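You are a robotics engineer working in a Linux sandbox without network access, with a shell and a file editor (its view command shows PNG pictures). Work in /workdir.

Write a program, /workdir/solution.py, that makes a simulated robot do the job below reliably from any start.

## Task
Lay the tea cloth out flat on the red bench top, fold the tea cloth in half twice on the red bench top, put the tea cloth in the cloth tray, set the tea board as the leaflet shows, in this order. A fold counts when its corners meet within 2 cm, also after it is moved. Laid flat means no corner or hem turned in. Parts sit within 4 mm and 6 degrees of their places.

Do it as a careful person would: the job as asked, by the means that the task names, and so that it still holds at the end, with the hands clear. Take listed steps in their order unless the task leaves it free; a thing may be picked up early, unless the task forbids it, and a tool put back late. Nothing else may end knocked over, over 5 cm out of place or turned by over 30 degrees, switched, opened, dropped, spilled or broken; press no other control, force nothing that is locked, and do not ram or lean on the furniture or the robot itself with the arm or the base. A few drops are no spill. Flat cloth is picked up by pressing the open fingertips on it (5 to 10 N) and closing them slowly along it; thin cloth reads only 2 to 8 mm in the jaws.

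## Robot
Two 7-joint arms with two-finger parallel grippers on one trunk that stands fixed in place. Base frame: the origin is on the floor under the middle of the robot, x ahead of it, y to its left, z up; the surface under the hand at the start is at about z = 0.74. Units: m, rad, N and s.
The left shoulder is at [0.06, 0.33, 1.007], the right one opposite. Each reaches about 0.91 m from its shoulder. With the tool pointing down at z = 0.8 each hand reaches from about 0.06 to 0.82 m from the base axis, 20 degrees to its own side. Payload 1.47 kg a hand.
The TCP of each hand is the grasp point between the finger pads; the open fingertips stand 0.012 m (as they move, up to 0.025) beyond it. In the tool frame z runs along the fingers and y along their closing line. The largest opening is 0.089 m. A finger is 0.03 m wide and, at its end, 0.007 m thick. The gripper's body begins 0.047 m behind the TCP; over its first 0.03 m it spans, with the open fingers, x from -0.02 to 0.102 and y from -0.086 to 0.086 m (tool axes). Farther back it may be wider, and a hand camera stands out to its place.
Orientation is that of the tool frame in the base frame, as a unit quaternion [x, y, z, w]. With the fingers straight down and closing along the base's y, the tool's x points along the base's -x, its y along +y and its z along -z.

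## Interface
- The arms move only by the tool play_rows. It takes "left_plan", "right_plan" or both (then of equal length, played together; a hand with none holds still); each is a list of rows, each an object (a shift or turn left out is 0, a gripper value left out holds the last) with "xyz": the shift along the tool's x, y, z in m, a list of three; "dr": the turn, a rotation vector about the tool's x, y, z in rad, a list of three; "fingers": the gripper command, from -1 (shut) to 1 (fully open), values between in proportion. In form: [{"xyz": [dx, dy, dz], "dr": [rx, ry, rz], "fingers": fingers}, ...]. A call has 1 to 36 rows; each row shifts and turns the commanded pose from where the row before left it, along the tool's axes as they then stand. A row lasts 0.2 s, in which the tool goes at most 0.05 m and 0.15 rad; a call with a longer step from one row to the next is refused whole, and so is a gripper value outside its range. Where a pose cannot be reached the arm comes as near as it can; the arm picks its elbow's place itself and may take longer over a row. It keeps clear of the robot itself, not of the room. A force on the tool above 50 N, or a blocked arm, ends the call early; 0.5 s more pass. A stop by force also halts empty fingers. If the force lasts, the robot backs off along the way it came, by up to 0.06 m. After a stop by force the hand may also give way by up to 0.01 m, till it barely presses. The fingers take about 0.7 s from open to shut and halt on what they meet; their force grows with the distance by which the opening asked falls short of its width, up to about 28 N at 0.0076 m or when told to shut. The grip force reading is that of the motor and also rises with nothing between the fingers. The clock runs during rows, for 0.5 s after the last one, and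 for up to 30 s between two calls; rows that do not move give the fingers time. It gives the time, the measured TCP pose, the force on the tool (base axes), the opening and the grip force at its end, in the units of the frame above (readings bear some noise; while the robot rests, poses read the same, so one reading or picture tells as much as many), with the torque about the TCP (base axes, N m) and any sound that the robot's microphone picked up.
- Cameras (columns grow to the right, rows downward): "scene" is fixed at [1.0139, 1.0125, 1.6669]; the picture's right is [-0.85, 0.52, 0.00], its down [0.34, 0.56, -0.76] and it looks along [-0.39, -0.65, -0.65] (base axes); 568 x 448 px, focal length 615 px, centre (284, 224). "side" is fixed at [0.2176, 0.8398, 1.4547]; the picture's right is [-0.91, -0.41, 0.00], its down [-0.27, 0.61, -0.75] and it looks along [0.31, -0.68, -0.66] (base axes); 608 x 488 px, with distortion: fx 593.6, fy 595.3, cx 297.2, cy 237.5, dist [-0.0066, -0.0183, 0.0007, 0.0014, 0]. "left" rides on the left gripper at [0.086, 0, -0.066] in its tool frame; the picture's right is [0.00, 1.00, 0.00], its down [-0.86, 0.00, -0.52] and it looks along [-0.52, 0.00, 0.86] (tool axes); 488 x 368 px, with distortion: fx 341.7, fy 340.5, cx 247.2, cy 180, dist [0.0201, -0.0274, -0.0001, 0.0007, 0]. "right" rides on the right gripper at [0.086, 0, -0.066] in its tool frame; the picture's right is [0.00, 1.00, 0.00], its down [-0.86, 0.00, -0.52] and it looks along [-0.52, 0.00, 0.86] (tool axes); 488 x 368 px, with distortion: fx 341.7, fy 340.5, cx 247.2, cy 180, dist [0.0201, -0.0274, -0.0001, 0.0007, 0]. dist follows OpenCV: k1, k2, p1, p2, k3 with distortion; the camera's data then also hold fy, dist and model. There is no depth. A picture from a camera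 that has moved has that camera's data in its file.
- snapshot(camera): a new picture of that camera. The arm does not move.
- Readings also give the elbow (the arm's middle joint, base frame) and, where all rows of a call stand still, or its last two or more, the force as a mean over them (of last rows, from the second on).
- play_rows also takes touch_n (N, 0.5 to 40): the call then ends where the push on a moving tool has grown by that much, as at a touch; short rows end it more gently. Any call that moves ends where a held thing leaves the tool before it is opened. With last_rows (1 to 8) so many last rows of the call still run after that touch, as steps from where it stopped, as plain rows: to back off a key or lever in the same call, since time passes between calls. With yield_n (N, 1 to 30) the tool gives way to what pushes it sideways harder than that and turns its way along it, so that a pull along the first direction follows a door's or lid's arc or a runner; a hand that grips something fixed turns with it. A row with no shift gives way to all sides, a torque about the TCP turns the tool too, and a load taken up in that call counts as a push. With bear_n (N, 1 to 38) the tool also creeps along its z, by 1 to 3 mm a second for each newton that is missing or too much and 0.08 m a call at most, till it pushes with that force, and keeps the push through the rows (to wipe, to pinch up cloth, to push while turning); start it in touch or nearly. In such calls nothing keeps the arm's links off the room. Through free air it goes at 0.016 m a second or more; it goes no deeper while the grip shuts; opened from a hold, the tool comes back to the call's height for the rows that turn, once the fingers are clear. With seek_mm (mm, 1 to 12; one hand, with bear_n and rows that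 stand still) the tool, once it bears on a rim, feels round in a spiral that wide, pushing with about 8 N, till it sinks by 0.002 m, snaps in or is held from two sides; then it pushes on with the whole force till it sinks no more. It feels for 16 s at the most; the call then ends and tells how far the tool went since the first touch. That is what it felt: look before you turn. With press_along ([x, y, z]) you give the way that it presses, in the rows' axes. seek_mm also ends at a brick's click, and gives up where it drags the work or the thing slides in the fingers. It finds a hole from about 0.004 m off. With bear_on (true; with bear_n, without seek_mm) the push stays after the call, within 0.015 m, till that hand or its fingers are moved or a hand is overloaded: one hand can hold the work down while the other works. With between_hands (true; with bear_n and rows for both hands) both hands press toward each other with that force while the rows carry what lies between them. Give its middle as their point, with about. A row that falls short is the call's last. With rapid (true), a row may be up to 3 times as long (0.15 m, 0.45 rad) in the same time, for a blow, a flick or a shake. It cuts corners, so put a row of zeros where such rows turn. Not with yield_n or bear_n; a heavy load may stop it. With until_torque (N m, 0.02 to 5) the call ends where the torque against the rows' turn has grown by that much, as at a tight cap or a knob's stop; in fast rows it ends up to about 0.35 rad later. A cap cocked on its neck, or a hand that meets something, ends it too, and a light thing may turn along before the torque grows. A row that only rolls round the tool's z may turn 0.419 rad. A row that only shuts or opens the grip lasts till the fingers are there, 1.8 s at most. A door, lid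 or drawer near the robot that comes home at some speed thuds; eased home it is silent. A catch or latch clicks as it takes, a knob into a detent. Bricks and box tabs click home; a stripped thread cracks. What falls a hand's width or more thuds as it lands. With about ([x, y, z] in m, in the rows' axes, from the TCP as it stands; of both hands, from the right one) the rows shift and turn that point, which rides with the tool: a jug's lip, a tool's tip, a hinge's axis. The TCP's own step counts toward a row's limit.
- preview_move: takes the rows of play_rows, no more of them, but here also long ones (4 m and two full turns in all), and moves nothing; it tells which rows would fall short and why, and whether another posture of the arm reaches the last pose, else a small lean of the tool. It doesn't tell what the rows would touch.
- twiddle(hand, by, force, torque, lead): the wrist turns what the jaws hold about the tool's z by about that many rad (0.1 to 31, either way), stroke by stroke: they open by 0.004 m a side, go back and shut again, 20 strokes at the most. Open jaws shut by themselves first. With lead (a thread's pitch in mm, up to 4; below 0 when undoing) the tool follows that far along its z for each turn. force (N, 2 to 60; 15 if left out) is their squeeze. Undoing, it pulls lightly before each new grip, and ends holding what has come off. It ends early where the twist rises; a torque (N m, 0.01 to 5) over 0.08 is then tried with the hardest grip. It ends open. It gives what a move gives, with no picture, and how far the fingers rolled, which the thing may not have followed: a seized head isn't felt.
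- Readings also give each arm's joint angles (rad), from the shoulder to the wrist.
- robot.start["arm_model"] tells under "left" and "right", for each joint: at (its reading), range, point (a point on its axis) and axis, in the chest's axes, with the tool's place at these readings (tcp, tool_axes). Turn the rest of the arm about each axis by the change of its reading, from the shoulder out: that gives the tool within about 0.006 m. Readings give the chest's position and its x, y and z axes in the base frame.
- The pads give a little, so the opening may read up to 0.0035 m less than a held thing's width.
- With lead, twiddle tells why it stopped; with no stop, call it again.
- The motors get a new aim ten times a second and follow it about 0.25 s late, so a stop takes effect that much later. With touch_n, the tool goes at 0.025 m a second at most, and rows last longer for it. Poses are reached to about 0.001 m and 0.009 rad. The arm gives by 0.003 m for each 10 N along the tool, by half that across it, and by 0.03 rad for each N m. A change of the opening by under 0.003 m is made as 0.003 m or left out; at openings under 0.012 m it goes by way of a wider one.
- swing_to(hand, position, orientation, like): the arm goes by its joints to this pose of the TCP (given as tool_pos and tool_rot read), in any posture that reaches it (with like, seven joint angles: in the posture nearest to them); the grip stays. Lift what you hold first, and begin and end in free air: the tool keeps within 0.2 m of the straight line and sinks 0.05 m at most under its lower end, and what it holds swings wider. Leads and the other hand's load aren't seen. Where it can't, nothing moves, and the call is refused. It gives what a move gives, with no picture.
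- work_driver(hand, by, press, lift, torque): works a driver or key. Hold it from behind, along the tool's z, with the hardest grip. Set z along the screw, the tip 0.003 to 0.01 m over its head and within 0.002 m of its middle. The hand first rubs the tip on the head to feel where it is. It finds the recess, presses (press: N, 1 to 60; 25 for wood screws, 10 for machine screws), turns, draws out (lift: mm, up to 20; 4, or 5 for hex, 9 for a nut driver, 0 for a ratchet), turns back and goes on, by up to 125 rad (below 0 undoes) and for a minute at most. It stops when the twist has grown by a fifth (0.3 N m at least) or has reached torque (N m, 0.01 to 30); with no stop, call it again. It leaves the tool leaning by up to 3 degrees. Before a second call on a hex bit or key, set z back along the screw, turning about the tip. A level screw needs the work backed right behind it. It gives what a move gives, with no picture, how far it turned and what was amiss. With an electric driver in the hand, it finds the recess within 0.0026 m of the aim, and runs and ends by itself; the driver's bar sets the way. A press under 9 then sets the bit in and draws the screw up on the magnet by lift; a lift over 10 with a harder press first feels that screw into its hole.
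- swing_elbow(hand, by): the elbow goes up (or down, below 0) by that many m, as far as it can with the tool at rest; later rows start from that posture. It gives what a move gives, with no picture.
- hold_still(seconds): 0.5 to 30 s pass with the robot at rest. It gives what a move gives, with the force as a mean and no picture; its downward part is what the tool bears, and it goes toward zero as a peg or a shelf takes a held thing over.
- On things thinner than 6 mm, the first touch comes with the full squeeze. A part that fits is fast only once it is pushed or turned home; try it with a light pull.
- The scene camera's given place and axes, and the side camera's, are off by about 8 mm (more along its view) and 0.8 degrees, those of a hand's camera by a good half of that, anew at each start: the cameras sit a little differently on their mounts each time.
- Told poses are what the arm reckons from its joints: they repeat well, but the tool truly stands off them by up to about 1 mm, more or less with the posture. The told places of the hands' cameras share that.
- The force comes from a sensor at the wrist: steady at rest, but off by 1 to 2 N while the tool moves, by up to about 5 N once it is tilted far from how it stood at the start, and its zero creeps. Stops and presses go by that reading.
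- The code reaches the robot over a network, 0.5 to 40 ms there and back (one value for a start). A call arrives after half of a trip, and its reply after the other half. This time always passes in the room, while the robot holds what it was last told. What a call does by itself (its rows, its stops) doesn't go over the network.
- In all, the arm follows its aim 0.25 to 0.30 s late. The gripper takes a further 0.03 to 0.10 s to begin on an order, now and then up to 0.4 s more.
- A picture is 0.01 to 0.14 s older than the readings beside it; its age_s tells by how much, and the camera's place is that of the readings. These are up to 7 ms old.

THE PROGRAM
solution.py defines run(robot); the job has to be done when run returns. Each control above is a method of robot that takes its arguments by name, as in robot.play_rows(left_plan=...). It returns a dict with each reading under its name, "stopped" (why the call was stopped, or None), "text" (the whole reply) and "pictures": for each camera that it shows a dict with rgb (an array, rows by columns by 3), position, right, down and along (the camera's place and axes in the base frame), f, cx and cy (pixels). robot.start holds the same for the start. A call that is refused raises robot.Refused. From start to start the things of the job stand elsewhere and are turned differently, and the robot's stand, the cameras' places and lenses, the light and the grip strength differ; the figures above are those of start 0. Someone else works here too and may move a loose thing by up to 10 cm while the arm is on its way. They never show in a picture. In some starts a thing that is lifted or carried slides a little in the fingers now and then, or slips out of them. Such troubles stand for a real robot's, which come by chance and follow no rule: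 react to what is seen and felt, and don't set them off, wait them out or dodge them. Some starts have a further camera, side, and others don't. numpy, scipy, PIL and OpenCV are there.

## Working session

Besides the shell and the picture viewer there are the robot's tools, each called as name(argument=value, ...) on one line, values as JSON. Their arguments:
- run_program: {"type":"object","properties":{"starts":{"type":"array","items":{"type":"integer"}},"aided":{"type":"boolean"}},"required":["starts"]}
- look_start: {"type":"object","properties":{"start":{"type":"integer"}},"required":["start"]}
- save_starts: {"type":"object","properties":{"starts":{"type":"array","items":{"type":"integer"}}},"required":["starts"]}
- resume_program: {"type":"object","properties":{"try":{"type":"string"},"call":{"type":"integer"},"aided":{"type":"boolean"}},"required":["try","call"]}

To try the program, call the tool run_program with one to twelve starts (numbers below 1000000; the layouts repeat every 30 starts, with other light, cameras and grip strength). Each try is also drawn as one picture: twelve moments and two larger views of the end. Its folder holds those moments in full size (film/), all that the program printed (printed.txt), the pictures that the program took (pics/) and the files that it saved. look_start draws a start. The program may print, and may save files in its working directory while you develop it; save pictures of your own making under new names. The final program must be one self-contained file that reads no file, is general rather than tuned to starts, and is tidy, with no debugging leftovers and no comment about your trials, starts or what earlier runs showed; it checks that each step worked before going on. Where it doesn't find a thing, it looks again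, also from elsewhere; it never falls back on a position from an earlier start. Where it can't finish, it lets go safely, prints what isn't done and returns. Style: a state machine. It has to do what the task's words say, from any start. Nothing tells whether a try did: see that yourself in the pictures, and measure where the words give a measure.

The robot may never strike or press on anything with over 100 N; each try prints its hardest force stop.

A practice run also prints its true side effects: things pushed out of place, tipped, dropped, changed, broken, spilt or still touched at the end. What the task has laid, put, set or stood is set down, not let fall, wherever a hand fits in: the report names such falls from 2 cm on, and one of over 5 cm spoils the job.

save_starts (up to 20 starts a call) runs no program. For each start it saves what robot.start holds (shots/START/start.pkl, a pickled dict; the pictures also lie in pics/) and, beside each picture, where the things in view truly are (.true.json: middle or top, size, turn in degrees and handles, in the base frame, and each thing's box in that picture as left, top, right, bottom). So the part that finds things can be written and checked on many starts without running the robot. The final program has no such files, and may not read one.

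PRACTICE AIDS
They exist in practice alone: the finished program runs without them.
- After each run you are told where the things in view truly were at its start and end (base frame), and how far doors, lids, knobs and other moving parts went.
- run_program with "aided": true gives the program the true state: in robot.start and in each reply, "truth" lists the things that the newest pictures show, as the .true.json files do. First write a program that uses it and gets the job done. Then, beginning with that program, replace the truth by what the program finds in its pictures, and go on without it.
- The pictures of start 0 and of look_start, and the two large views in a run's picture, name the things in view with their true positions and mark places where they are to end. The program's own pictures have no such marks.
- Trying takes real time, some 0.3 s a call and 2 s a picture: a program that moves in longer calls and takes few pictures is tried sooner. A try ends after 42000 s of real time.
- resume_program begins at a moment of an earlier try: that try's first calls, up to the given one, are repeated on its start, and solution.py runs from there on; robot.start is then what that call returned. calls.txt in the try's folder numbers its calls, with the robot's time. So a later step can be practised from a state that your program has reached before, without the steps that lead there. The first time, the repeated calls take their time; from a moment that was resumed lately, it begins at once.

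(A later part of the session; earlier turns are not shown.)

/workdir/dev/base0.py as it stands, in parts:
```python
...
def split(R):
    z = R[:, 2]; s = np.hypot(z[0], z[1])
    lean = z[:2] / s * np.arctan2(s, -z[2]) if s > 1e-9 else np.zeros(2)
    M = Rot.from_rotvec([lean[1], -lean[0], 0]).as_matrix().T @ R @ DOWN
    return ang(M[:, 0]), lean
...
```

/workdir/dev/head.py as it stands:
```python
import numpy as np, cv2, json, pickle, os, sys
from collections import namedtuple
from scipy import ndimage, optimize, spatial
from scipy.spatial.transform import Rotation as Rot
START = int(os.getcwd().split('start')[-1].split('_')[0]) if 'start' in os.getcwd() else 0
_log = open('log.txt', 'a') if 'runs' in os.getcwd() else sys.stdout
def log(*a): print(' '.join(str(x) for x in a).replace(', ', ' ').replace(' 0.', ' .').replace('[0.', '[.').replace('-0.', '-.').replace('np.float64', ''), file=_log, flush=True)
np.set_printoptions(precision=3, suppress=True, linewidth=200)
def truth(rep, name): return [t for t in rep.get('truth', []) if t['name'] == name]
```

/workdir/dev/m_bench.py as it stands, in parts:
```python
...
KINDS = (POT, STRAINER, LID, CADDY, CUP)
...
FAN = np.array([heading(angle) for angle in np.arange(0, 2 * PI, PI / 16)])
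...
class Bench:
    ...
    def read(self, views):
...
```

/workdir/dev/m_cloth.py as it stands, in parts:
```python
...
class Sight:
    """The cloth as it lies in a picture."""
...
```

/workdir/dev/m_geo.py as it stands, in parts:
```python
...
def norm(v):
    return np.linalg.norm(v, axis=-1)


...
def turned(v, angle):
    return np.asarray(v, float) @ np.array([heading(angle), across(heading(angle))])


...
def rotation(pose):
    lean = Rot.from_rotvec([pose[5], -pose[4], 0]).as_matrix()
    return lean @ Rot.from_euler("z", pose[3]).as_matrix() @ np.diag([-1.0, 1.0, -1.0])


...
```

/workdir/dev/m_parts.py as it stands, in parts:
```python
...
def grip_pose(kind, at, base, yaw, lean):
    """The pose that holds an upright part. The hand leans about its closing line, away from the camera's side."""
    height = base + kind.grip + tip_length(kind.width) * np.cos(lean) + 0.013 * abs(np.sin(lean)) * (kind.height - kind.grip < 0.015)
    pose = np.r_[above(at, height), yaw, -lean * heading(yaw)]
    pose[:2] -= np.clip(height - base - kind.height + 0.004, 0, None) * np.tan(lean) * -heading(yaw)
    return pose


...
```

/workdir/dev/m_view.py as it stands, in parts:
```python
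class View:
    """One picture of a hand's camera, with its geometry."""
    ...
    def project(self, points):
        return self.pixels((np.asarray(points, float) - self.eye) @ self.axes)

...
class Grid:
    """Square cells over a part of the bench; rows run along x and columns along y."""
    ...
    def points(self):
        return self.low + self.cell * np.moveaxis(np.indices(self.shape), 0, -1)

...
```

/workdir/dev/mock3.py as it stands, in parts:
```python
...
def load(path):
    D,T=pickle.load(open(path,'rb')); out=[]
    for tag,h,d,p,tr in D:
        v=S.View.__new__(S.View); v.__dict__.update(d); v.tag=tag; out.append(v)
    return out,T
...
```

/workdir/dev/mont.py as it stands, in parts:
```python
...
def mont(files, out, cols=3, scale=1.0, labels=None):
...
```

View /workdir/view/a.png

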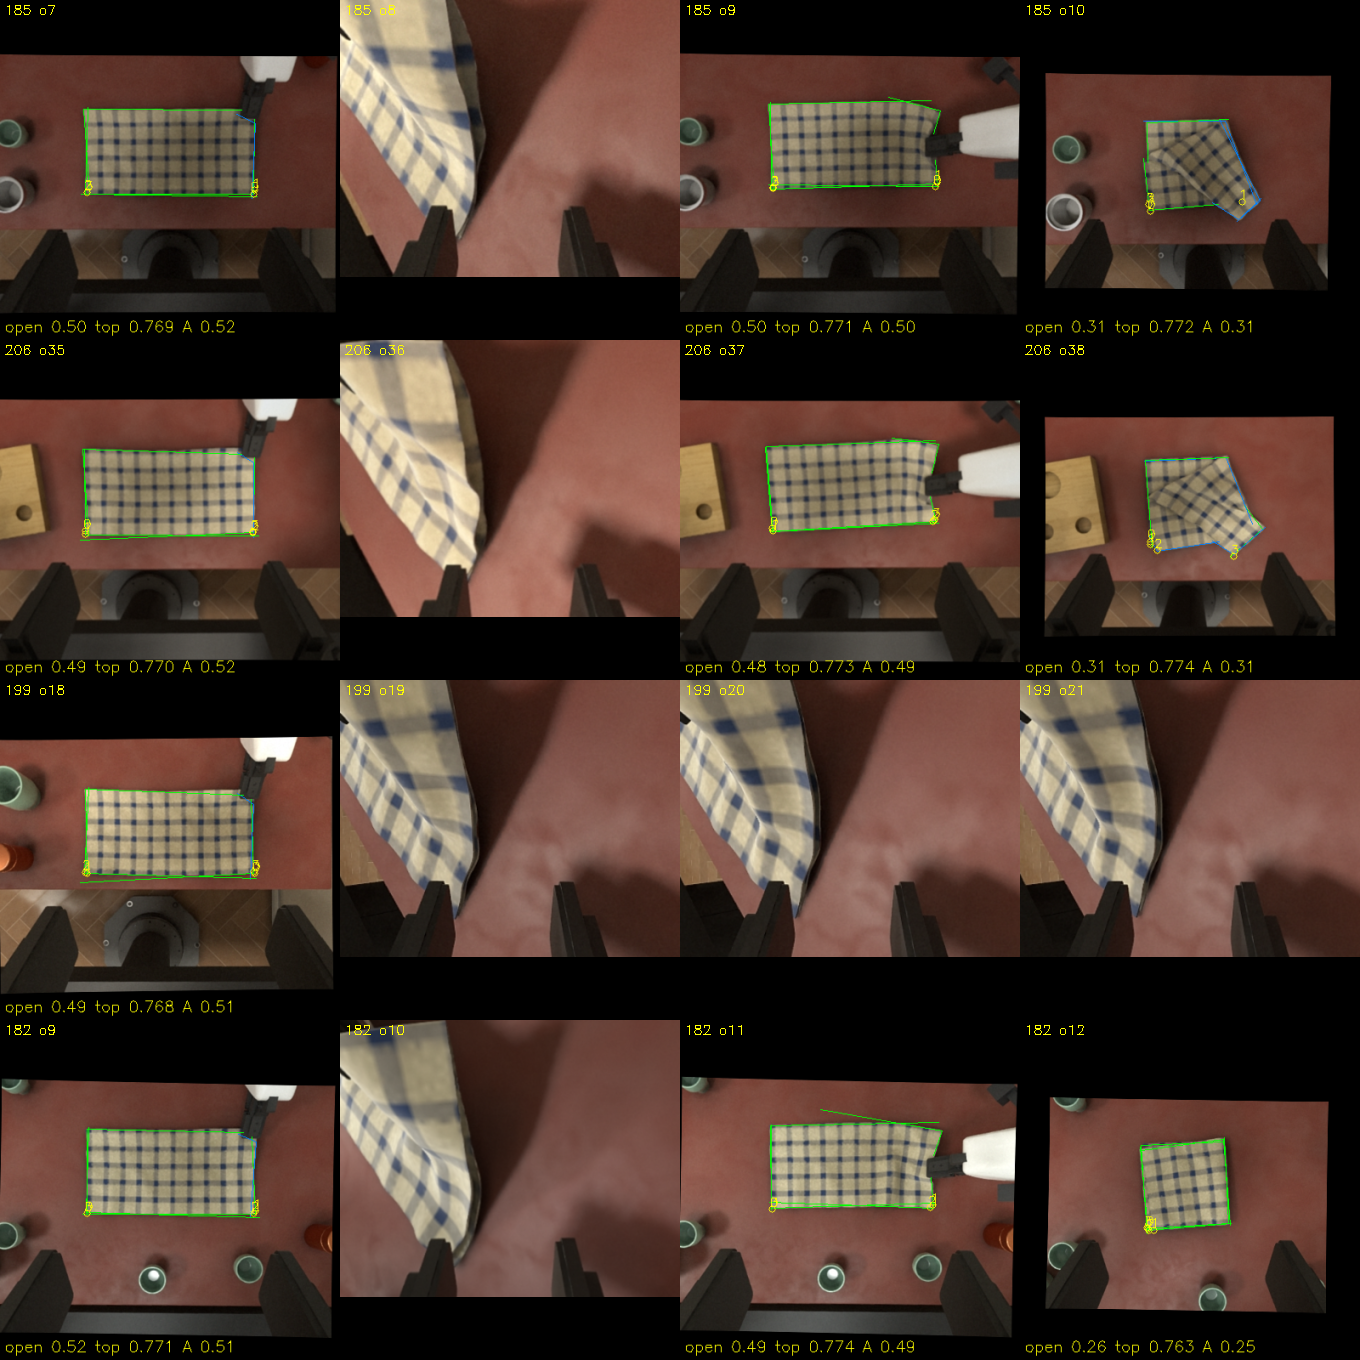

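```bash
cd /workdir; for s in 183 199; do grep -B3 -A2 'move was stopped' runs/075_start$s/log.txt | cut -c1-220; done; python3 - <<'Q'
import glob,pickle
for d in sorted(glob.glob('runs/075_*')):
    F=sorted(glob.glob(d+'/state*.pkl'),key=lambda f:float(f.split('state')[-1][:-4])); import numpy as np
    s=pickle.load(open(F[3],'rb')); B=s[4]; print(d[-3:],'ends',B['ends'].round(2),'zone',B['zone'].round(2),'near',round(B['near'],2),'tray',B['tray'][1].round(2),'board',B['board'][1].round(2),'leaf',B['leaflet'][1].round(2),round(B['leaflet'][2],2))
Q
sed -n 1,200p dev/mock3.py
```

```text
  o21 sides [149 350 219 191] area .432 cuts [ 9 50 -6 50] dent 40 true (0.43 array([239 231 257 219]) array([366  38]))
   held | l [ .418 -.149  .761] w0.0036 
stretch .15652121392715418 .21743334795718813
TROUBLE a move was stopped: stopped in row 15 (right hand): the arm was blocked; the commanded pose is now the measured one [ .594 -.095  .774] [ .409 -.438  1.068]
straighten right [-.057 -.193  .219]
> judge call 673 t 1268.2 wall 3660
tip [ .056  .044 -.329] err [-.008  .02   .008] depths [-.016  .19   .233  .337]
> open_kite call 230 t 337.3 wall 887
  o2 sides [341 121 248 169] area .363 cuts [26 16 -1 29] dent 43 true (0.36 array([140 212 160 200]) array([ 60 343]))
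TROUBLE a move was stopped: stopped in row 3 (left hand): the held thing left the tool; the commanded pose is now the measured one [.557 .018 .788] [ .335 -.231  .775]
straighten right [-.087 -.152  .241]
> judge call 249 t 381.4 wall 1017
--
> open_kite call 973 t 1766.0 wall 4370
  o32 sides [326 143 305 140] area .430 cuts [38  7  9 29] dent 46 true (0.42 array([148 215 188 178]) array([ 30 359]))
   held | l [ .577 -.125  .758] w0.0029 
TROUBLE a move was stopped: stopped in row 3 (right hand): the arm was blocked (forearm on something outside); the commanded pose is now the measured one [ .575 -.125  .824] [ .333 -.229  .826]
TROUBLE in let_go a move was stopped: stopped in row 2 (right hand): the arm was blocked (forearm on something outside); the commanded pose is now the measured one
straighten right [-.042 -.146  .256]
TROUBLE in let_go a move was stopped: stopped in row 4 (right hand): the arm was blocked; the commanded pose is now the measured one
straighten right [-.061 -.15   .25 ]
> judge call 1001 t 1829.2 wall 4464
180 ends [-0.66  0.73] zone [0.52 0.  ] near 0.32 tray [0.66 0.34] board [0.43 0.4 ] leaf [0.92 0.04] -1.55
181 ends [-0.42  0.98] zone [0.48 0.  ] near 0.28 tray [0.63 0.63] board [0.4 0.6] leaf [0.88 0.27] -1.34
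182 ends [-0.42  0.98] zone [0.48 0.  ] near 0.18 tray [0.56 0.64] board [0.3  0.61] leaf [0.85 0.26] -1.55
183 ends [-0.42  0.98] zone [ 0.46 -0.15] near 0.28 tray [0.72 0.62] board [0.41 0.6 ] leaf [0.75 0.21] -1.59
185 ends [-0.42  0.98] zone [0.48 0.  ] near 0.28 tray [0.64 0.52] board [0.41 0.59] leaf [0.88 0.22] -1.59
191 ends [-0.46  0.93] zone [ 0.52 -0.05] near 0.32 tray [0.76 0.46] board [0.44 0.55] leaf [0.92 0.05] -1.62
195 ends [-0.47  0.92] zone [0.39 0.03] near 0.17 tray [0.51 0.56] board [0.29 0.52] leaf [0.72 0.17] -1.48
198 ends [-0.82  0.58] zone [ 0.54 -0.06] near 0.38 tray [0.72 0.22] board [0.5  0.31] leaf [ 0.96 -0.09] -1.48
199 ends [-0.36  1.  ] zone [ 0.52 -0.08] near 0.32 tray [0.74 0.67] board [0.44 0.59] leaf [0.98 0.29] -1.48
206 ends [-0.72  0.68] zone [ 0.48 -0.09] near 0.27 tray [0.71 0.32] board [0.4  0.25] leaf [ 0.88 -0.06] -1.9
207 ends [-0.42  0.98] zone [ 0.43 -0.02] near 0.22 tray [0.6 0.6] board [0.34 0.6 ] leaf [0.78 0.2 ] -1.69
209 ends [-0.81  0.58] zone [ 0.48 -0.12] near 0.27 tray [0.73 0.17] board [0.4  0.24] leaf [ 0.92 -0.2 ] -1.48
"""kinematic mock of the whole job with real survey data and a drawn cloth: catches exceptions, hand gaps and reach"""
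import sys,pickle,os,time,inspect; sys.path.insert(0,'/workdir'); sys.path.insert(0,'/workdir/dev')
os.makedirs('/tmp/mock',exist_ok=True)
import numpy as np,cv2
start=pickle.load(open('/workdir/shots/0/start.pkl','rb')); os.chdir('/tmp/mock')
import solution as S
from scipy.spatial.transform import Rotation as Rot
QUIET='-q' in sys.argv
L0=S.log
if QUIET: S.log=lambda *a: L0(*a) if str(a[0]).startswith(('TROUBLE','stow','zone','Trace','SHORT')) or 'Error' in str(a[0]) else None
def load(path):
    D,T=pickle.load(open(path,'rb')); out=[]
    for tag,h,d,p,tr in D:
        v=S.View.__new__(S.View); v.__dict__.update(d); v.tag=tag; out.append(v)
    return out,T
def stack(): 
    f=sys._getframe(); n=[]
    while f: n.append(f.f_code.co_name); f=f.f_back
    return n
class Robot:
    class Refused(Exception): pass
    def __init__(s): s.start=dict(start); s.r=dict(s.start); s.n=0; s.told=set(); s.hangs=0; s.judged=0
    def rep(s,**k): s.n+=1; return dict(s.r,stopped=None,text='',**k)
    def warn(s,tag,*a):
        key=(tag,[n for n in stack() if n not in ('stack','warn','play_rows','call','play','move','shift')][0])
        if key not in s.told: s.told.add(key); print('  ',*key,*a)
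    def play_rows(s,left_plan=None,right_plan=None,**o):
        assert not(left_plan and right_plan) or len(left_plan)==len(right_plan)
        part='take' in stack()
        for i in range(len(left_plan or right_plan)):
            assert i<36
            for h,P in(('left',left_plan),('right',right_plan)):
                if not P: continue
                r=P[i]; R=Rot.from_quat(s.r[h+'_tool_rot']); assert S.norm(r.get('xyz',[0]))<=.0501 and S.norm(r.get('dr',[0]))<=.1501,r
                s.r[h+'_tool_pos']=np.array(s.r[h+'_tool_pos'])+R.apply(r.get('xyz',[0,0,0]))
                s.r[h+'_tool_rot']=(R*Rot.from_rotvec(r.get('dr',[0,0,0]))).as_quat()
                if 'fingers' in r:
                    w=(r['fingers']+1)/2*.089; s.r[h+'_width']=w if w>0 else s.r[h+'_width']-.021 if part else .0024
            a=S.Arms(s); a.last=s.r; g=S.hand_gap(a.pose('left'),a.pose('right'))
            if g<0.0: s.warn('GAP',round(g,3),a.pose('left'),a.pose('right'))
            for h in S.HANDS:
                p=a.pose(h); d=S.wrist_distance(h,p)
                if d>.655 or d<.15: s.warn('REACH '+h,round(d,3),p)
                if abs(S.twist(h,p,p[3]))>2.8: s.warn('TWIST '+h,round(S.twist(h,p,p[3]),2),p)
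                b=Robot.job.bench
                if b.zone is not None and not part and p[2]<1.0 and not {'carry','let_go','put_down','seat','take_up'}&set(stack()):
                    sh=S.hand_shape(s.r[h+'_width']); C=p[:3]+sh[:,:3]@S.rotation(p).T; cl=b.clutter; b.clutter=cl&False; D,H=b.surroundings(C); b.clutter=cl
                    G=np.hypot(np.maximum(D,0),np.maximum(C[:,2:]-.74-H,0))-sh[:,3:]
                    if G.min()<0 and 'stow' not in stack(): s.warn('HIT '+h,round(G.min(),3),'height',H[np.argmin(G.min(0))],p)
        s.r['time']+=.2*(i+1)+.5
        return s.rep()
    def swing_to(s,hand,position,orientation,like=None): s.r[hand+'_tool_pos']=position; s.r[hand+'_tool_rot']=orientation; return s.rep()
    def hold_still(s,seconds): s.r['time']+=seconds; return s.rep()
    def snapshot(s,camera):
        if camera=='scene': return dict(truth=[])
        N=stack(); b=Robot.job.bench
        if not {'look','hanging_tip','find_tray'}&set(N): return dict(pictures={camera:start['pictures'][camera]},truth=[])
        R=Rot.from_quat(s.r[camera+'_tool_rot']).as_matrix(); A=R@S.CAMERA_AXES; o=S.OTHER[camera]
        pic=dict(start['pictures'][camera],right=A[:,0],down=A[:,1],along=A[:,2],position=s.r[camera+'_tool_pos']+R@S.CAMERA_AT)
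        im=np.zeros((368,488,3),np.uint8)+np.uint8([130,60,55]); v=S.View(dict(pic,rgb=im),.089); p=np.array(s.r[o+'_tool_pos']); col=(210,180,150)
        def rect(c,a,b_,yaw=0): return np.c_[c+S.turned(np.array([[a*i,b_*j] for i,j in((1,1),(1,-1),(-1,-1),(-1,1))])/2,yaw),np.full(4,.742)]
        if 'hanging_tip' in N:
            s.hangs+=1; L=.25 if s.hangs<9 else .41; Ro=Rot.from_quat(s.r[o+'_tool_rot']).as_matrix()
            P=p+np.array([[0,0,0],[.02,.01,L],[.05,0,L-.06],[-.05,0,L-.06],[0,.05,L-.06],[0,-.05,L-.06]])@Ro.T
        elif 'find_tray' in N: P=rect(b.tray.centre,.21,.21,b.tray.yaw); col=(160,92,72)
        elif 'judge' in N or 'shift_heap' in N:
            s.judged+='judge' in N; P=rect(Robot.job.cloth_at,.15,.15) if s.judged<2 else rect(b.zone,*[(.2,.29),(.27,.29),(.297,.297)][min(s.judged-2,2)],.1)
        elif 'loose_corners' in N: P=rect(b.fold-[.056,0],.146,.297)
        elif 'stow' in N or 'fold' in N: P=rect(b.tray.centre if s.r['left_tool_pos'][1]>b.zone[1]+.2 else Robot.job.cloth_at,.148,.148)
        else: P=rect(b.zone,.295,.295)
        cv2.fillConvexPoly(im,cv2.convexHull((16*v.project(P)).astype(np.int32)),col,cv2.LINE_AA,4)
        return dict(pictures={camera:dict(pic,rgb=im)},truth=[])
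init=S.Job.__init__
def keep(j,r): init(j,r); Robot.job=j
S.Job.__init__=keep; read=S.Bench.read; outline=S.Bench.outline; fp=S.find_parts; S.tip_from_views=lambda V,c: np.array([.01,0,-.25 if Robot.job.tries['hang']<2 else -.39]); S.held_error=S.side_shot=lambda *a:None
for n in [a for a in sys.argv[1:] if a[0]!='-']:
    V,T=load(f'/workdir/runs/071_start{n}/data.pkl'); t0=time.time(); sv=[v for v in V if v.tag=='survey']; print('==',n)
    S.Bench.read=lambda b,views: read(b,sv) if b.zone is None else setattr(b,'clutter',Robot.clutter.copy()); S.Bench.outline=lambda b,views: outline(b,sv)
    def cal(b):
        B=[v for v in V if v.tag=='board']; Robot.clutter=b.clutter.copy()
        if B: b.board=max((b.board,b.board._replace(yaw=S.wrap(b.board.yaw+S.PI))),key=lambda x:S.recess_darkness(B[0],x).sum())
    S.Bench.calibrate=cal; S.Bench.refit_board=lambda b:None
    S.find_parts=lambda v,base=0: fp(v,base) if hasattr(v,'tag') else [S.Part(p.kind,p.at) for p in Robot.job.bench.loose]
    r=Robot(); S.run(r); print(n,'calls',r.n,'time %.0f cpu %.0f'%(r.r['time'],time.time()-t0),Robot.job.tries)
```

```bash
cd /workdir; ls runs/075_start199 | grep -v 'pkl$\|^o[0-9]' ; sed -n 985,990p runs/075_start199/calls.txt | cut -c1-300; grep -c straighten runs/075_*/log.txt | tr '\n' ' '; grep -h straighten runs/075_*/log.txt | awk '{print $2}' | sort | uniq -c; python3 - <<'Q'
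import pickle,numpy as np
s=pickle.load(open('/workdir/shots/0/start.pkl','rb'))
for j in s['arm_model']['right'] if isinstance(s['arm_model']['right'],list) else s['arm_model']['right'].items(): print(j)
Q
```

```text
calls.txt
film
film.png
log.txt
pics
printed.txt
solution.py
985 1794.7 s play_rows
986 1797.0 s play_rows
987 1799.3 s play_rows
988 1800.5 s play_rows
989 1801.5 s play_rows
990 1803.0 s play_rows
runs/075_start180/log.txt:1 runs/075_start181/log.txt:1 runs/075_start182/log.txt:1 runs/075_start183/log.txt:3 runs/075_start185/log.txt:1 runs/075_start191/log.txt:1 runs/075_start195/log.txt:0 runs/075_start198/log.txt:2 runs/075_start199/log.txt:3 runs/075_start206/log.txt:2 runs/075_start207/log.txt:0 runs/075_start209/log.txt:0       3 left
     12 right
('at', [1.45054, -0.48171, -0.85207, 2.0635, -0.36233, 1.41983, -2.42601])
('range', [[-3.05433, 3.05433], [-2.02458, 2.05949], [-3.05433, 3.05433], [-0.05236, 3.15905], [-3.05433, 3.05433], [-1.65806, 3.10669], [-3.05433, 3.05433]])
('point', [[0.06, -0.33, 0.0], [0.06, -0.33, 0.0], [0.0437, -0.4648, 0.2596], [0.0866, -0.4391, 0.2757], [0.3684, -0.2306, 0.2959], [0.3684, -0.2306, 0.2959], [0.4259, -0.1808, 0.1989]])
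('axis', [[0.0, 0.0, 1.0], [-0.9928, 0.12, 0.0], [-0.0556, -0.46, 0.8862], [-0.5736, 0.7412, 0.3488], [0.7464, 0.6483, -0.1504], [-0.656, 0.7548, -0.0018], [0.0012, -0.0013, -1.0]])
('slides', [False, False, False, False, False, False, False])
('tcp', [0.4261, -0.181, 0.0491])
('tool_axes', [[-1.0, 0.0001, -0.0012], [0.0001, 1.0, -0.0013], [0.0012, -0.0013, -1.0]])
```

```bash
cd /workdir; cat > dev/kite.py <<'Q'
import sys,glob,pickle,re,numpy as np
exec(open('/workdir/dev/head.py').read()); 
for m in ('m_geo','m_arm','m_view','m_bench','m_parts','m_cloth'): exec(open('/workdir/dev/%s.py'%m).read())
def S(d,n):
    vd,low,t=pickle.load(open(d+'/sight%02d.pkl'%n,'rb')); v=View.__new__(View); v.__dict__.update(vd); G=Grid(low,low+0.6,0.0015)
    B=pickle.load(open(sorted(glob.glob(d+'/state*.pkl'),key=lambda f:float(f.split('state')[-1][:-4]))[-1],'rb'))[4]
    return Sight(v,G,G.points()[...,0]>B['near']+.004,0.002),np.array(t[0]['own_corners'])
for d in sorted(glob.glob('/workdir/runs/%s_*'%sys.argv[1])):
    print('==',d[-3:]); k=0; blocks=open(d+'/log.txt').read().split('\n> '); prev=''
    for b,nx in zip(blocks,blocks[1:]+['']):
        if not b.startswith('open_kite'): k=0; continue
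        k+=1
        if k>3: continue
        N=[int(x) for x in re.findall(r'\n  o(\d+) sides',b)]; W=re.findall(r'w([\d.]+)',b.split('\n',1)[1]); line='o%d '%N[0]
        s,C=S(d,N[0]); a=int(np.argmax(C[:,2]*0+norm(C[:,:2]-C[:,:2][np.argmax(C[:,0])]))); 
        for n in N:
            s,C=S(d,n)
            for c in s.corners:
                i=np.argmin(norm(C[:,:2]-c.at)); 
                if norm(C[i,:2]-c.at)<.012: line+='%s(%d,%d,%.1f)'%('ABCD'[(i-a)%4],1000*c.hems[0].length,1000*c.hems[1].length,c.skew)
                elif min(h.length for h in c.hems)>.03 and c.skew<.3: line+='x(%d,%d)'%(1000*c.hems[0].length,1000*c.hems[1].length)
            line+=' | '
        m=re.search(r'true \(([\d.]+)',nx) if nx.startswith('judge') else None
        print('  ',line,' '.join(W),'->',m[1] if m else 'again')
Q
python3 dev/kite.py 075 | cut -c1-200
```

```text
== 180
   o2 C(144,180,0.1) | B(194,224,0.0)x(64,58) |  0.0024 0.0024 -> 0.78
== 181
   o3 C(138,130,0.0) | B(232,234,0.1) |  0.0087 0.0029 -> 0.82
== 182
   o3 C(154,92,0.0) | x(82,306)C(46,84,0.2)B(236,162,0.0) |  0.004 0.0112 -> 0.79
== 183
   o2 x(126,180) | D(190,212,0.0)x(50,50) |  0.0023 0.0111 -> 0.75
   o10 C(46,64,0.8) | C(46,60,0.9)D(200,88,0.6) |  0.004 -> again
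   o12 C(128,192,0.5) | x(66,46) |  0.0032 -> again
   o14 C(60,148,0.5)D(28,34,0.1) | C(80,94,0.5)B(240,132,0.1) |  0.0036 0.0036 -> 0.48
   o18 C(54,44,0.8) | B(56,210,0.7)C(50,46,0.1) |  0.0044 -> again
   o20 B(124,40,0.0)C(40,38,0.7) | B(214,174,0.1) |  0.0048 0.0036 -> 0.46
   o24 C(64,36,0.1)B(104,24,0.1) | C(30,42,0.0) |  0.004 -> again
   o26 C(40,42,0.1) | C(66,38,0.3)D(22,78,0.6)B(172,26,0.2) |  0.0023 -> again
   o28 C(72,26,0.2) | C(34,30,0.7)B(216,42,0.3) |  0.004 -> again
== 185
   o2 B(36,150,0.4)C(144,78,0.0) | B(192,204,0.0)C(40,66,0.1) |  0.0036 0.0032 -> 0.8
   o12 C(50,132,0.1) | C(52,84,0.0)D(234,200,0.1) |  0.0108 0.0028 -> 0.93
== 191
   o2 C(36,208,0.3)x(38,38) | C(40,74,0.1)B(138,66,0.1) |  0.0027 0.0024 -> 0.6
   o14 D(34,48,0.1)C(102,184,0.7) | D(184,106,0.0) |  0.0048 0.0109 -> 0.94
== 195
   o2 C(212,160,0.4) | B(138,226,0.0)C(52,58,0.0) |  0.0036 0.0032 -> 0.77
== 198
   o2 x(192,220)C(102,194,0.0) | C(30,34,0.1)D(110,106,0.1) |  0.0031 0.0113 -> 0.59
   o18 C(68,92,0.1)D(40,22,0.4) | x(40,38)x(48,40)B(246,38,0.7) |  0.006 -> again
   o20 x(50,52)x(48,34) |  0.0036 -> 0.38Traceback (most recent call last):
  File "/workdir/dev/kite.py", line 14, in <module>
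    N=[int(x) for x in re.findall(r'\n  o(\d+) sides',b)]; W=re.findall(r'w([\d.]+)',b.split('\n',1)[1]); line='o%d '%N[0]
                                                                                                                      ~^^^
IndexError: list index out of range
```

```bash
cd /workdir; for p in 073 074 075; do echo $p carries $(cat runs/${p}_*/log.txt | grep -c ' carry') slips $(cat runs/${p}_*/log.txt | grep -c 'SLIP'); done; grep -H -B2 -A3 SLIP runs/07[34]_*/log.txt | cut -c6-190 | sed 's/\/log.txt//'; grep -H 'TROUBLE\|none\|SEEK' runs/074_*/log.txt | cut -c6-150| sed 's/\/log.txt//'; grep -h ' held (' runs/074_*/log.txt | sed 's/ q .*//; s/   held (array(//' | awk '{gsub(/[\[\]()]/," "); if ($1*$1+$2*$2>2.2) print}' | tr '\n' ';'
```

```text
073 carries 61 slips 0
074 carries 98 slips 2
075 carries 74 slips 0
074_start123-   SEEK dz .0050 [1.426 1.044] time: 379.4 left_tool_pos: [.4416 .6468 .859] left_tool_rot: [.941 .34 -.004 -.001] left_ft_force: [-.3 -.3 .6] left_mean force: [-.4
074_start123-   carry 37 top .083 w .0175 lean 0 gap .010 [.44  .646 .876 3.833] [.391 .144 .784 2.626]
074_start123:  lid [.44  .646] SLIP (array([-78.8 171.8]) 0 [.74 .77]) t 386.5
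074_start123-TROUBLE a move was stopped: stopped in row 22 (left hand): the held thing left the tool; the commanded pose is now the measured one [.507 .456 .844] [ .4   -.454  1
074_start123-  loose [('lid' array([.516 .488]))]
074_start123-straighten right [-.075 -.169  .233]

074_start176-   carry 20 top .000 w .018 lean 0 gap .010 [ .53  -.39   .793  3.014] [ .34  -.22   .784  3.516]
074_start176-   carry 39 top .083 w .0177 lean 0 gap .002 [.423 .29  .876 3.032] [.424 .304 .854 3.071]
074_start176:  lid [ .333 -.221] SLIP (array([ -91.8 -463.4]) 0 [.762 .792]) t 227.9
074_start176-TROUBLE a move was stopped: stopped in row 6 (left hand): the held thing left the tool; the commanded pose is now the measured one [.421 .258 .929] [ .402 -.55   1.
074_start176-straighten left [ .088 -.072  .275]
074_start176-  loose []
074_start123:TROUBLE the grip on the pot is not right [.488 .113 .846] [ .398 -.455  1.081] call? 73.3
074_start123:   SEEK dz -.0013 [-6.423 -.898] time: 161.4 left_tool_pos: [.4399 .6496 .8069] left_tool_rot: [.931 .366 .002 .004] left_ft
074_start123:   SEEK dz .0012 [ .41  -.808] time: 251.2 left_tool_pos: [.4406 .6458 .8369] left_tool_rot: [.968 .252 .003 -.001] left_ft_
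074_start123:   SEEK dz .0057 [1.173 1.38 ] time: 303.0 left_tool_pos: [.4413 .6472 .8597] left_tool_rot: [.942 .336 .0 -.004] left_ft_fo
074_start123:TROUBLE the lid does not go into its place [.392 .144 .84 ] [ .399 -.454  1.082] call? 318.6
074_start123:   SEEK dz .0050 [1.426 1.044] time: 379.4 left_tool_pos: [.4416 .6468 .859] left_tool_rot: [.941 .34 -.004 -.001] left_ft_f
074_start123:TROUBLE a move was stopped: stopped in row 22 (left hand): the held thing left the tool; the commanded pose is now the measu
074_start123:   SEEK dz .0014 [ .981 -5.052] time: 529.0 left_tool_pos: [.4398 .5446 .8128] left_tool_rot: [.963 .271 .009 -.013] left_ft
074_start123:   SEEK dz .0111 [-1.474  1.376] time: 697.9 left_tool_pos: [.3537 .4993 .8045] left_tool_rot: [.936 .352 -.004 .002] left_f
074_start123:TROUBLE the cup does not go into its place [ .349 -.162  .843] [ .402 -.455  1.081] call? 714.6
074_start135:   SEEK dz -.0017 [-8.105 -3.843] time: 103.0 left_tool_pos: [.313 .5623 .8065] left_tool_rot: [.925 .381 -.001 .004] left_f
074_start135:   SEEK dz -.0008 [ .212 -.248] time: 293.7 left_tool_pos: [.233 .6031 .7926] left_tool_rot: [.953 .301 .006 -.003] left_ft_
074_start135:   SEEK dz .0004 [ .396 -1.768] time: 334.3 left_tool_pos: [.2393 .538 .7938] left_tool_rot: [.907 .421 .0 -.002] left_ft_fo
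074_start153:   SEEK dz -.0020 [1.043 .618] time: 201.5 left_tool_pos: [.4458 .6525 .852] left_tool_rot: [.937 .349 .003 -.001] left_ft_f
074_start153:   SEEK dz -.0005 [-1.885 -1.124] time: 440.6 left_tool_pos: [.3665 .5068 .7929] left_tool_rot: [.936 .352 .002 -.008] left_
074_start154:   SEEK dz -.0032 [.393 6.613] time: 144.1 left_tool_pos: [.288 .1751 .805] left_tool_rot: [.953 -.303 .002 .003] left_ft_fo
074_start154:TROUBLE the grip on the strainer is not right [ .348 -.266  .849] [ .399 -.549  1.08 ] call? 179.0
074_start154:   SEEK dz -.0007 [-1.759 -.545] time: 526.8 left_tool_pos: [.3632 .1733 .7927] left_tool_rot: [.965 .261 -.001 -.001] left_
074_start154:   SEEK dz -.0001 [-1.117  .874] time: 590.1 left_tool_pos: [.3781 .2368 .7933] left_tool_rot: [.856 -.517 -.001 -.002] left
074_start154:   SEEK dz -.0003 [-2.221 -.128] time: 655.5 left_tool_pos: [.3919 .2984 .7931] left_tool_rot: [.967 .255 -.001 -.002] left_
074_start160:   SEEK dz -.0011 [-2.652  1.502] time: 104.8 left_tool_pos: [.3032 .316 .8069] left_tool_rot: [.996 -.021 -.084 .002] left_
074_start160:   SEEK dz -.0020 [ 1.255 -.023] time: 199.6 left_tool_pos: [.303 .3156 .852] left_tool_rot: [.999 -.04 .003 -.002] left_ft_
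074_start160:   SEEK dz -.0007 [-2.267 -.437] time: 283.4 left_tool_pos: [.3694 .2587 .7927] left_tool_rot: [.995 -.102 -.003 -.002] left
074_start160:   SEEK dz -.0001 [1.467 1.096] time: 410.7 left_tool_pos: [.388 .3872 .7933] left_tool_rot: [.958 .286 -.001 -.001] left_ft
074_start167:TROUBLE the grip on the pot is not right [ .38  -.201  .846] [ .399 -.55   1.08 ] call? 114.8
074_start167:   SEEK dz -.0007 [-.51  -2.326] time: 460.6 left_tool_pos: [.4024 .4762 .7927] left_tool_rot: [.979 .204 .002 -.005] left_f
074_start167:   SEEK dz -.0000 [ .247 -2.814] time: 503.3 left_tool_pos: [.4101 .4089 .7934] left_tool_rot: [.911 .412 .004 -.005] left_f
074_start172:TROUBLE the grip on the lid is not right [.337 .122 .835] [ .402 -.549  1.08 ] call? 153.6
074_start172:   SEEK dz -.0026 [.503 .27 ] time: 227.6 left_tool_pos: [.4325 .4733 .8514] left_tool_rot: [.985 .174 .004 .0] left_ft_forc
074_start176:TROUBLE a move was stopped: stopped in row 6 (left hand): the held thing left the tool; the commanded pose is now the measur
074_start176:none lid
 -4.3 -.5   0  .769 .831  ; -3.2  .4   1  .82 .866  ; -2.2  .2   0  .826 .856  ; -1.8 -.7   0  .769 .833  ; -3.1  .5   0  .768 .806  ; -2.8 -.6   0  .77 .809  ; -.1  1.9   0  .77 .832  ; 1.3 .9   0  .77 .808  ; -1.8  1.1   0  .833 .864  ; 2.4 1.1   0  .773 .811  ; -.6 -1.5   0  .77 .832  ; -1.2 -1.9   0  .771 .809  ;  1.9 -.5   0  .77 .808  ; -1.6 -.7   1  .821 .867  ; -1.5  .2   0  .769 .808  ;  2.1 -1.    0  .83 .86  ; -2.3 -.6   0  .77 .834  ; 2.1 .5   0  .771 .809  ; -1.1  1.2   0  .768 .831  ; -2.9 -.    1  .767 .807  ; -3.1 -.    1  .769 .808  ; 1.7 .6   0  .77 .809  ; -3.4  .8   0  .771 .809  ;  3.4 -.1   0  .77 .832  ;  1.2 -1.4   0  .77 .834  ; 2.6 .1   0  .771 .809  ; 1.6 1.1   0  .773 .811  ;  1.8 -1.9   0  .77 .808  ;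  3.  -.9   1  .771 .81  ;
```

```bash
cd /workdir; cat > dev/held.py <<'Q'
import sys,glob,pickle,re,numpy as np
sys.path.insert(0,'/workdir/dev'); from mont import mont
exec(open('/workdir/dev/head.py').read()); 
for m in ('m_geo','m_arm','m_view','m_bench','m_parts','m_cloth'): exec(open('/workdir/dev/%s.py'%m).read())
NAME = {'tasting cup': 'cup', 'brewing pot': 'pot', 'tea strainer': 'strainer', 'pot lid': 'lid', 'leaf caddy': 'caddy'}
def helds(p='074'):
    for f in sorted(glob.glob('/workdir/runs/%s_*/held*.pkl'%p)):
        vd,name,at,pose,T=pickle.load(open(f,'rb')); v=View.__new__(View); v.__dict__.update(vd)
        T=[t for t in T or [] if NAME.get(t['name'])==name]
        if T: yield f[-14:-4],v,[k for k in KINDS if k.name==name][0],at,pose,min(T,key=lambda t:norm(np.array(t['centre'][:2])-at))
if __name__=='__main__':
    F=[];L=[];n={}
    for f,v,k,at,pose,t in helds():
        key=(k.name,f[:3])
        if f[:3] in('123','160') and key not in n:
            n[key]=1; im=v.rgb[...,::-1].copy()
            for q in v.project(np.c_[t['centre'][:2]+k.radius*FAN,np.full(32,t['foot_top_z'][0]+k.rim)]): cv2.circle(im,tuple(int(round(x)) for x in q),1,(0,0,255),-1)
            F.append(im[40:,70:420]); L.append(f+k.name)
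    mont(F,'/workdir/view/a.png',5,.85,L)
Q
python3 dev/held.py
```

```text
(no output)
```

View /workdir/view/a.png

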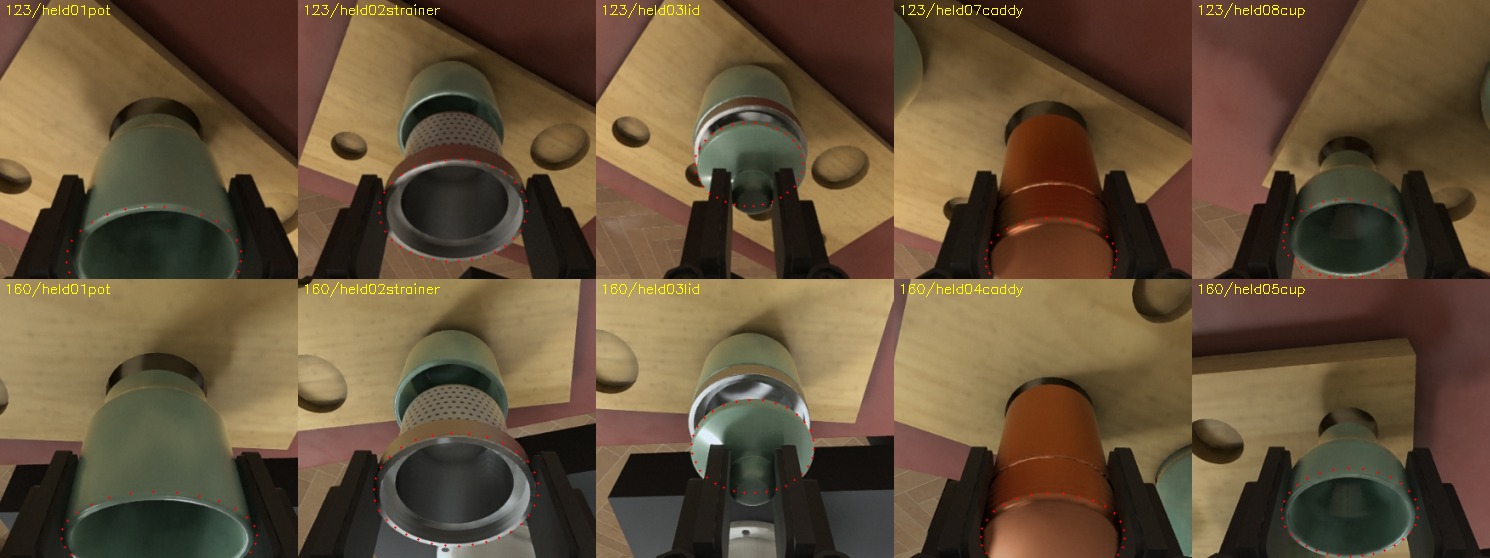

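```bash
cd /workdir; cat > /tmp/h.py <<'Q'
import sys; sys.path.insert(0,'/workdir/dev'); from held import *
last=None
for f,v,k,at,pose,t in helds():
    R=rotation(pose); c=np.r_[t['centre'][:2],t['foot_top_z'][0]]; nom=grip_pose(k,at,0,pose[3],0)[2]-.74
    d=turned(c[:2]-pose[:2],-pose[3])*1000; e=(pose[:2]-at)*1000
    if f[:3]!=last: print('\n'+f[:3],end=' '); last=f[:3]
    print('%s[%.1f %.1f %.1f|%.1f %.1f|%.2f]'%(k.name[:2],*d,1000*(c[2]-pose[2]+nom),*e,norm(pose[4:])),end=' ')
Q
python3 /tmp/h.py; grep -h 'seen lean' runs/074_*/log.txt | cut -c1-110 | head -20
```

```text
123 po[2.2 -1.1 0.2|-1.9 0.1|0.00] st[1.8 -0.7 -1.5|-1.3 0.6|0.01] li[0.6 -0.6 -7.3|0.7 0.1|0.00] li[0.2 -0.8 -4.8|-1.5 -0.3|0.00] li[0.1 -0.8 0.3|0.4 -0.2|0.00] ca[1.7 -0.1 0.6|-0.3 0.1|0.01] cu[1.2 -1.4 1.3|-1.4 -0.2|0.00] cu[0.6 -0.4 -0.7|-2.1 -0.5|0.00] cu[1.6 -0.5 0.5|2.2 1.1|0.00] cu[-0.0 -0.8 -11.1|0.3 -0.5|0.00] cu[1.4 -0.5 -1.7|1.4 -0.2|0.01] 
135 po[-0.8 -0.6 0.6|-0.3 0.9|0.00] st[-0.9 0.2 -0.8|-1.9 -0.3|0.01] li[-1.9 -0.6 -0.7|-1.5 -0.7|0.01] ca[-0.1 0.3 0.0|1.0 -0.3|0.00] cu[0.0 0.2 0.4|1.1 0.9|0.01] cu[-1.3 -0.2 -0.5|-1.6 -1.9|0.00] cu[2.2 -0.1 -0.7|0.7 1.5|0.15] cu[1.6 0.3 1.6|2.8 1.5|0.30] 
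153 po[-0.8 0.0 -0.6|-0.8 -0.3|0.00] st[-0.6 0.4 0.6|0.4 0.3|0.01] li[-0.6 -0.2 0.7|-2.1 0.6|0.01] ca[0.2 -0.6 0.5|0.1 -1.2|0.00] cu[-0.5 -0.6 -1.3|-1.2 -0.0|0.00] cu[-1.8 0.1 -0.4|-0.4 -0.3|0.00] cu[-0.9 0.2 0.4|1.8 0.4|0.01] cu[-1.2 -0.1 0.6|-0.2 0.2|0.00] 
154 po[-0.8 0.5 0.0|-1.0 -0.6|0.00] st[-0.1 -0.7 0.1|-1.0 -0.5|0.00] li[-0.9 0.0 -0.4|0.1 0.9|0.01] ca[-0.8 0.1 0.7|-1.1 0.3|0.01] cu[-0.9 0.6 -0.4|-0.6 0.5|0.01] cu[-1.3 0.1 0.5|-0.2 -0.4|0.00] cu[-1.4 -0.1 -0.1|-2.0 -0.7|0.00] cu[-0.5 0.1 0.7|1.4 -0.7|0.00] 
160 po[-0.6 -0.3 -0.2|-0.5 -0.8|0.15] st[-0.2 0.1 0.9|-1.8 -0.5|0.00] li[-1.7 -0.5 0.2|-0.4 -1.0|0.01] ca[0.0 0.1 -0.3|0.8 -0.2|0.01] cu[-1.1 -0.5 0.5|-0.9 -0.3|0.00] cu[-0.1 -0.2 1.1|0.9 -0.1|0.00] cu[-0.6 -0.9 -0.4|0.5 -0.2|0.01] cu[-0.0 -0.2 0.2|-1.4 0.0|0.00] 
167 po[0.1 0.3 0.3|1.2 -0.5|0.01] st[0.2 0.1 -0.2|0.3 -0.5|0.01] li[0.0 0.2 -0.0|2.1 -0.8|0.00] ca[2.0 0.5 0.2|-0.3 -0.0|0.00] cu[-0.1 -0.3 1.0|2.1 0.2|0.00] cu[-0.2 0.4 -0.5|-1.3 0.4|0.00] cu[-0.2 -0.2 -0.9|0.5 -0.1|0.01] cu[0.5 0.3 0.3|1.2 0.7|0.00] 
172 po[-0.1 -0.4 0.4|-1.1 0.8|0.00] st[-1.0 -0.3 -0.1|0.2 -0.7|0.00] li[0.5 -0.1 0.5|0.5 0.1|0.00] ca[0.8 -0.5 0.4|0.9 -0.3|0.00] cu[-0.3 -0.1 -0.7|-3.1 -0.3|0.00] cu[0.3 -0.4 0.5|-2.6 -0.0|0.00] cu[0.2 -0.3 -0.2|1.6 0.2|0.00] cu[0.6 -0.5 0.6|-3.3 0.0|0.01] 
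176 po[-1.2 -0.8 0.7|2.1 -0.8|0.00] st[-1.2 -0.8 0.9|-0.5 0.5|0.00] ca[-1.0 -0.3 0.7|0.2 -1.4|0.00] cu[-1.4 -0.2 0.4|1.2 -0.1|0.00] cu[-1.1 0.5 1.1|0.6 0.4|0.00] cu[-2.7 0.0 0.4|-0.5 -0.4|0.00] cu[-1.4 -0.6 -0.3|1.6 -0.4|0.01]   strainer [ .598 -.191] seen lean .00 twists .0 .0 (array([-4.8  3.1]) 0 [.74 .785]) t 176.4
  caddy [ .692 -.097] seen lean .00 twists .0 .0 (array([-4.5  2.3]) 0 [.74 .804]) t 461.8
  strainer [ .605 -.196] seen lean .00 twists .0 .2 (array([ 2.  -2.1]) 0 [.74 .785]) t 91.8
  caddy [ .699 -.101] seen lean .00 twists .0 .0 (array([ 2.6 -2. ]) 0 [.74 .804]) t 211.6
  pot [ .453 -.255] seen lean .00 twists .0 .0 (array([11.6 -2.6]) 0 [.74 .802]) t 69.9
  strainer [ .441 -.293] seen lean .00 twists .0 .0 (array([11.2 -3.7]) 0 [.74 .785]) t 229.1
  lid [ .586 -.54 ] seen lean .00 twists .0 .0 (array([ 8.4 -7.5]) 0 [.74 .77]) t 304.1
  cup [ .659 -.236] seen lean .00 twists .0 .0 (array([11.1 -2.3]) 0 [.74 .778]) t 413.5
  cup [ .618 -.374] seen lean .00 twists .0 .0 (array([10.1 -4.8]) 0 [.74 .778]) t 472.4
  cup [ .475 -.424] seen lean .00 twists .0 .0 (array([10.  -6.5]) 0 [.74 .778]) t 536.2
  cup [ .281 -.539] seen lean .00 twists .0 .0 (array([  5.5 -10.9]) 0 [.74 .778]) t 599.1
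  cup [ .563 -.309] seen lean .00 twists .0 .0 (array([.5 4.5]) 0 [.74 .778]) t 340.2
  cup [ .413 -.322] seen lean .00 twists .0 .0 (array([.7 5. ]) 0 [.74 .778]) t 419.4
  cup [ .54  -.061] seen lean .00 twists .0 .0 (array([-.8 -2. ]) 0 [.74 .778]) t 311.9
  strainer [ .652 -.224] seen lean .00 twists .4 .0 (array([3.6 5.2]) 0 [.74 .785]) t 115.3
  lid [ .53 -.39] seen lean .00 twists .0 .0 (array([5.3 1.5]) 0 [.74 .77]) t 180.5
  cup [ .565 -.178] seen lean .00 twists .8 .0 (array([.2 5.2]) 0 [.74 .778]) t 353.6
  cup [ .574 -.251] seen lean .00 twists .0 .0 (array([6.1 2.2]) 0 [.74 .778]) t 413.2
  cup [ .452 -.142] seen lean .00 twists .0 -.2 (array([-1.7  1.1]) 0 [.74 .778]) t 442.7
  cup [ .351 -.409] seen lean .00 twists .0 .0 (array([6.3 .2]) 0 [.74 .778]) t 477.4
```

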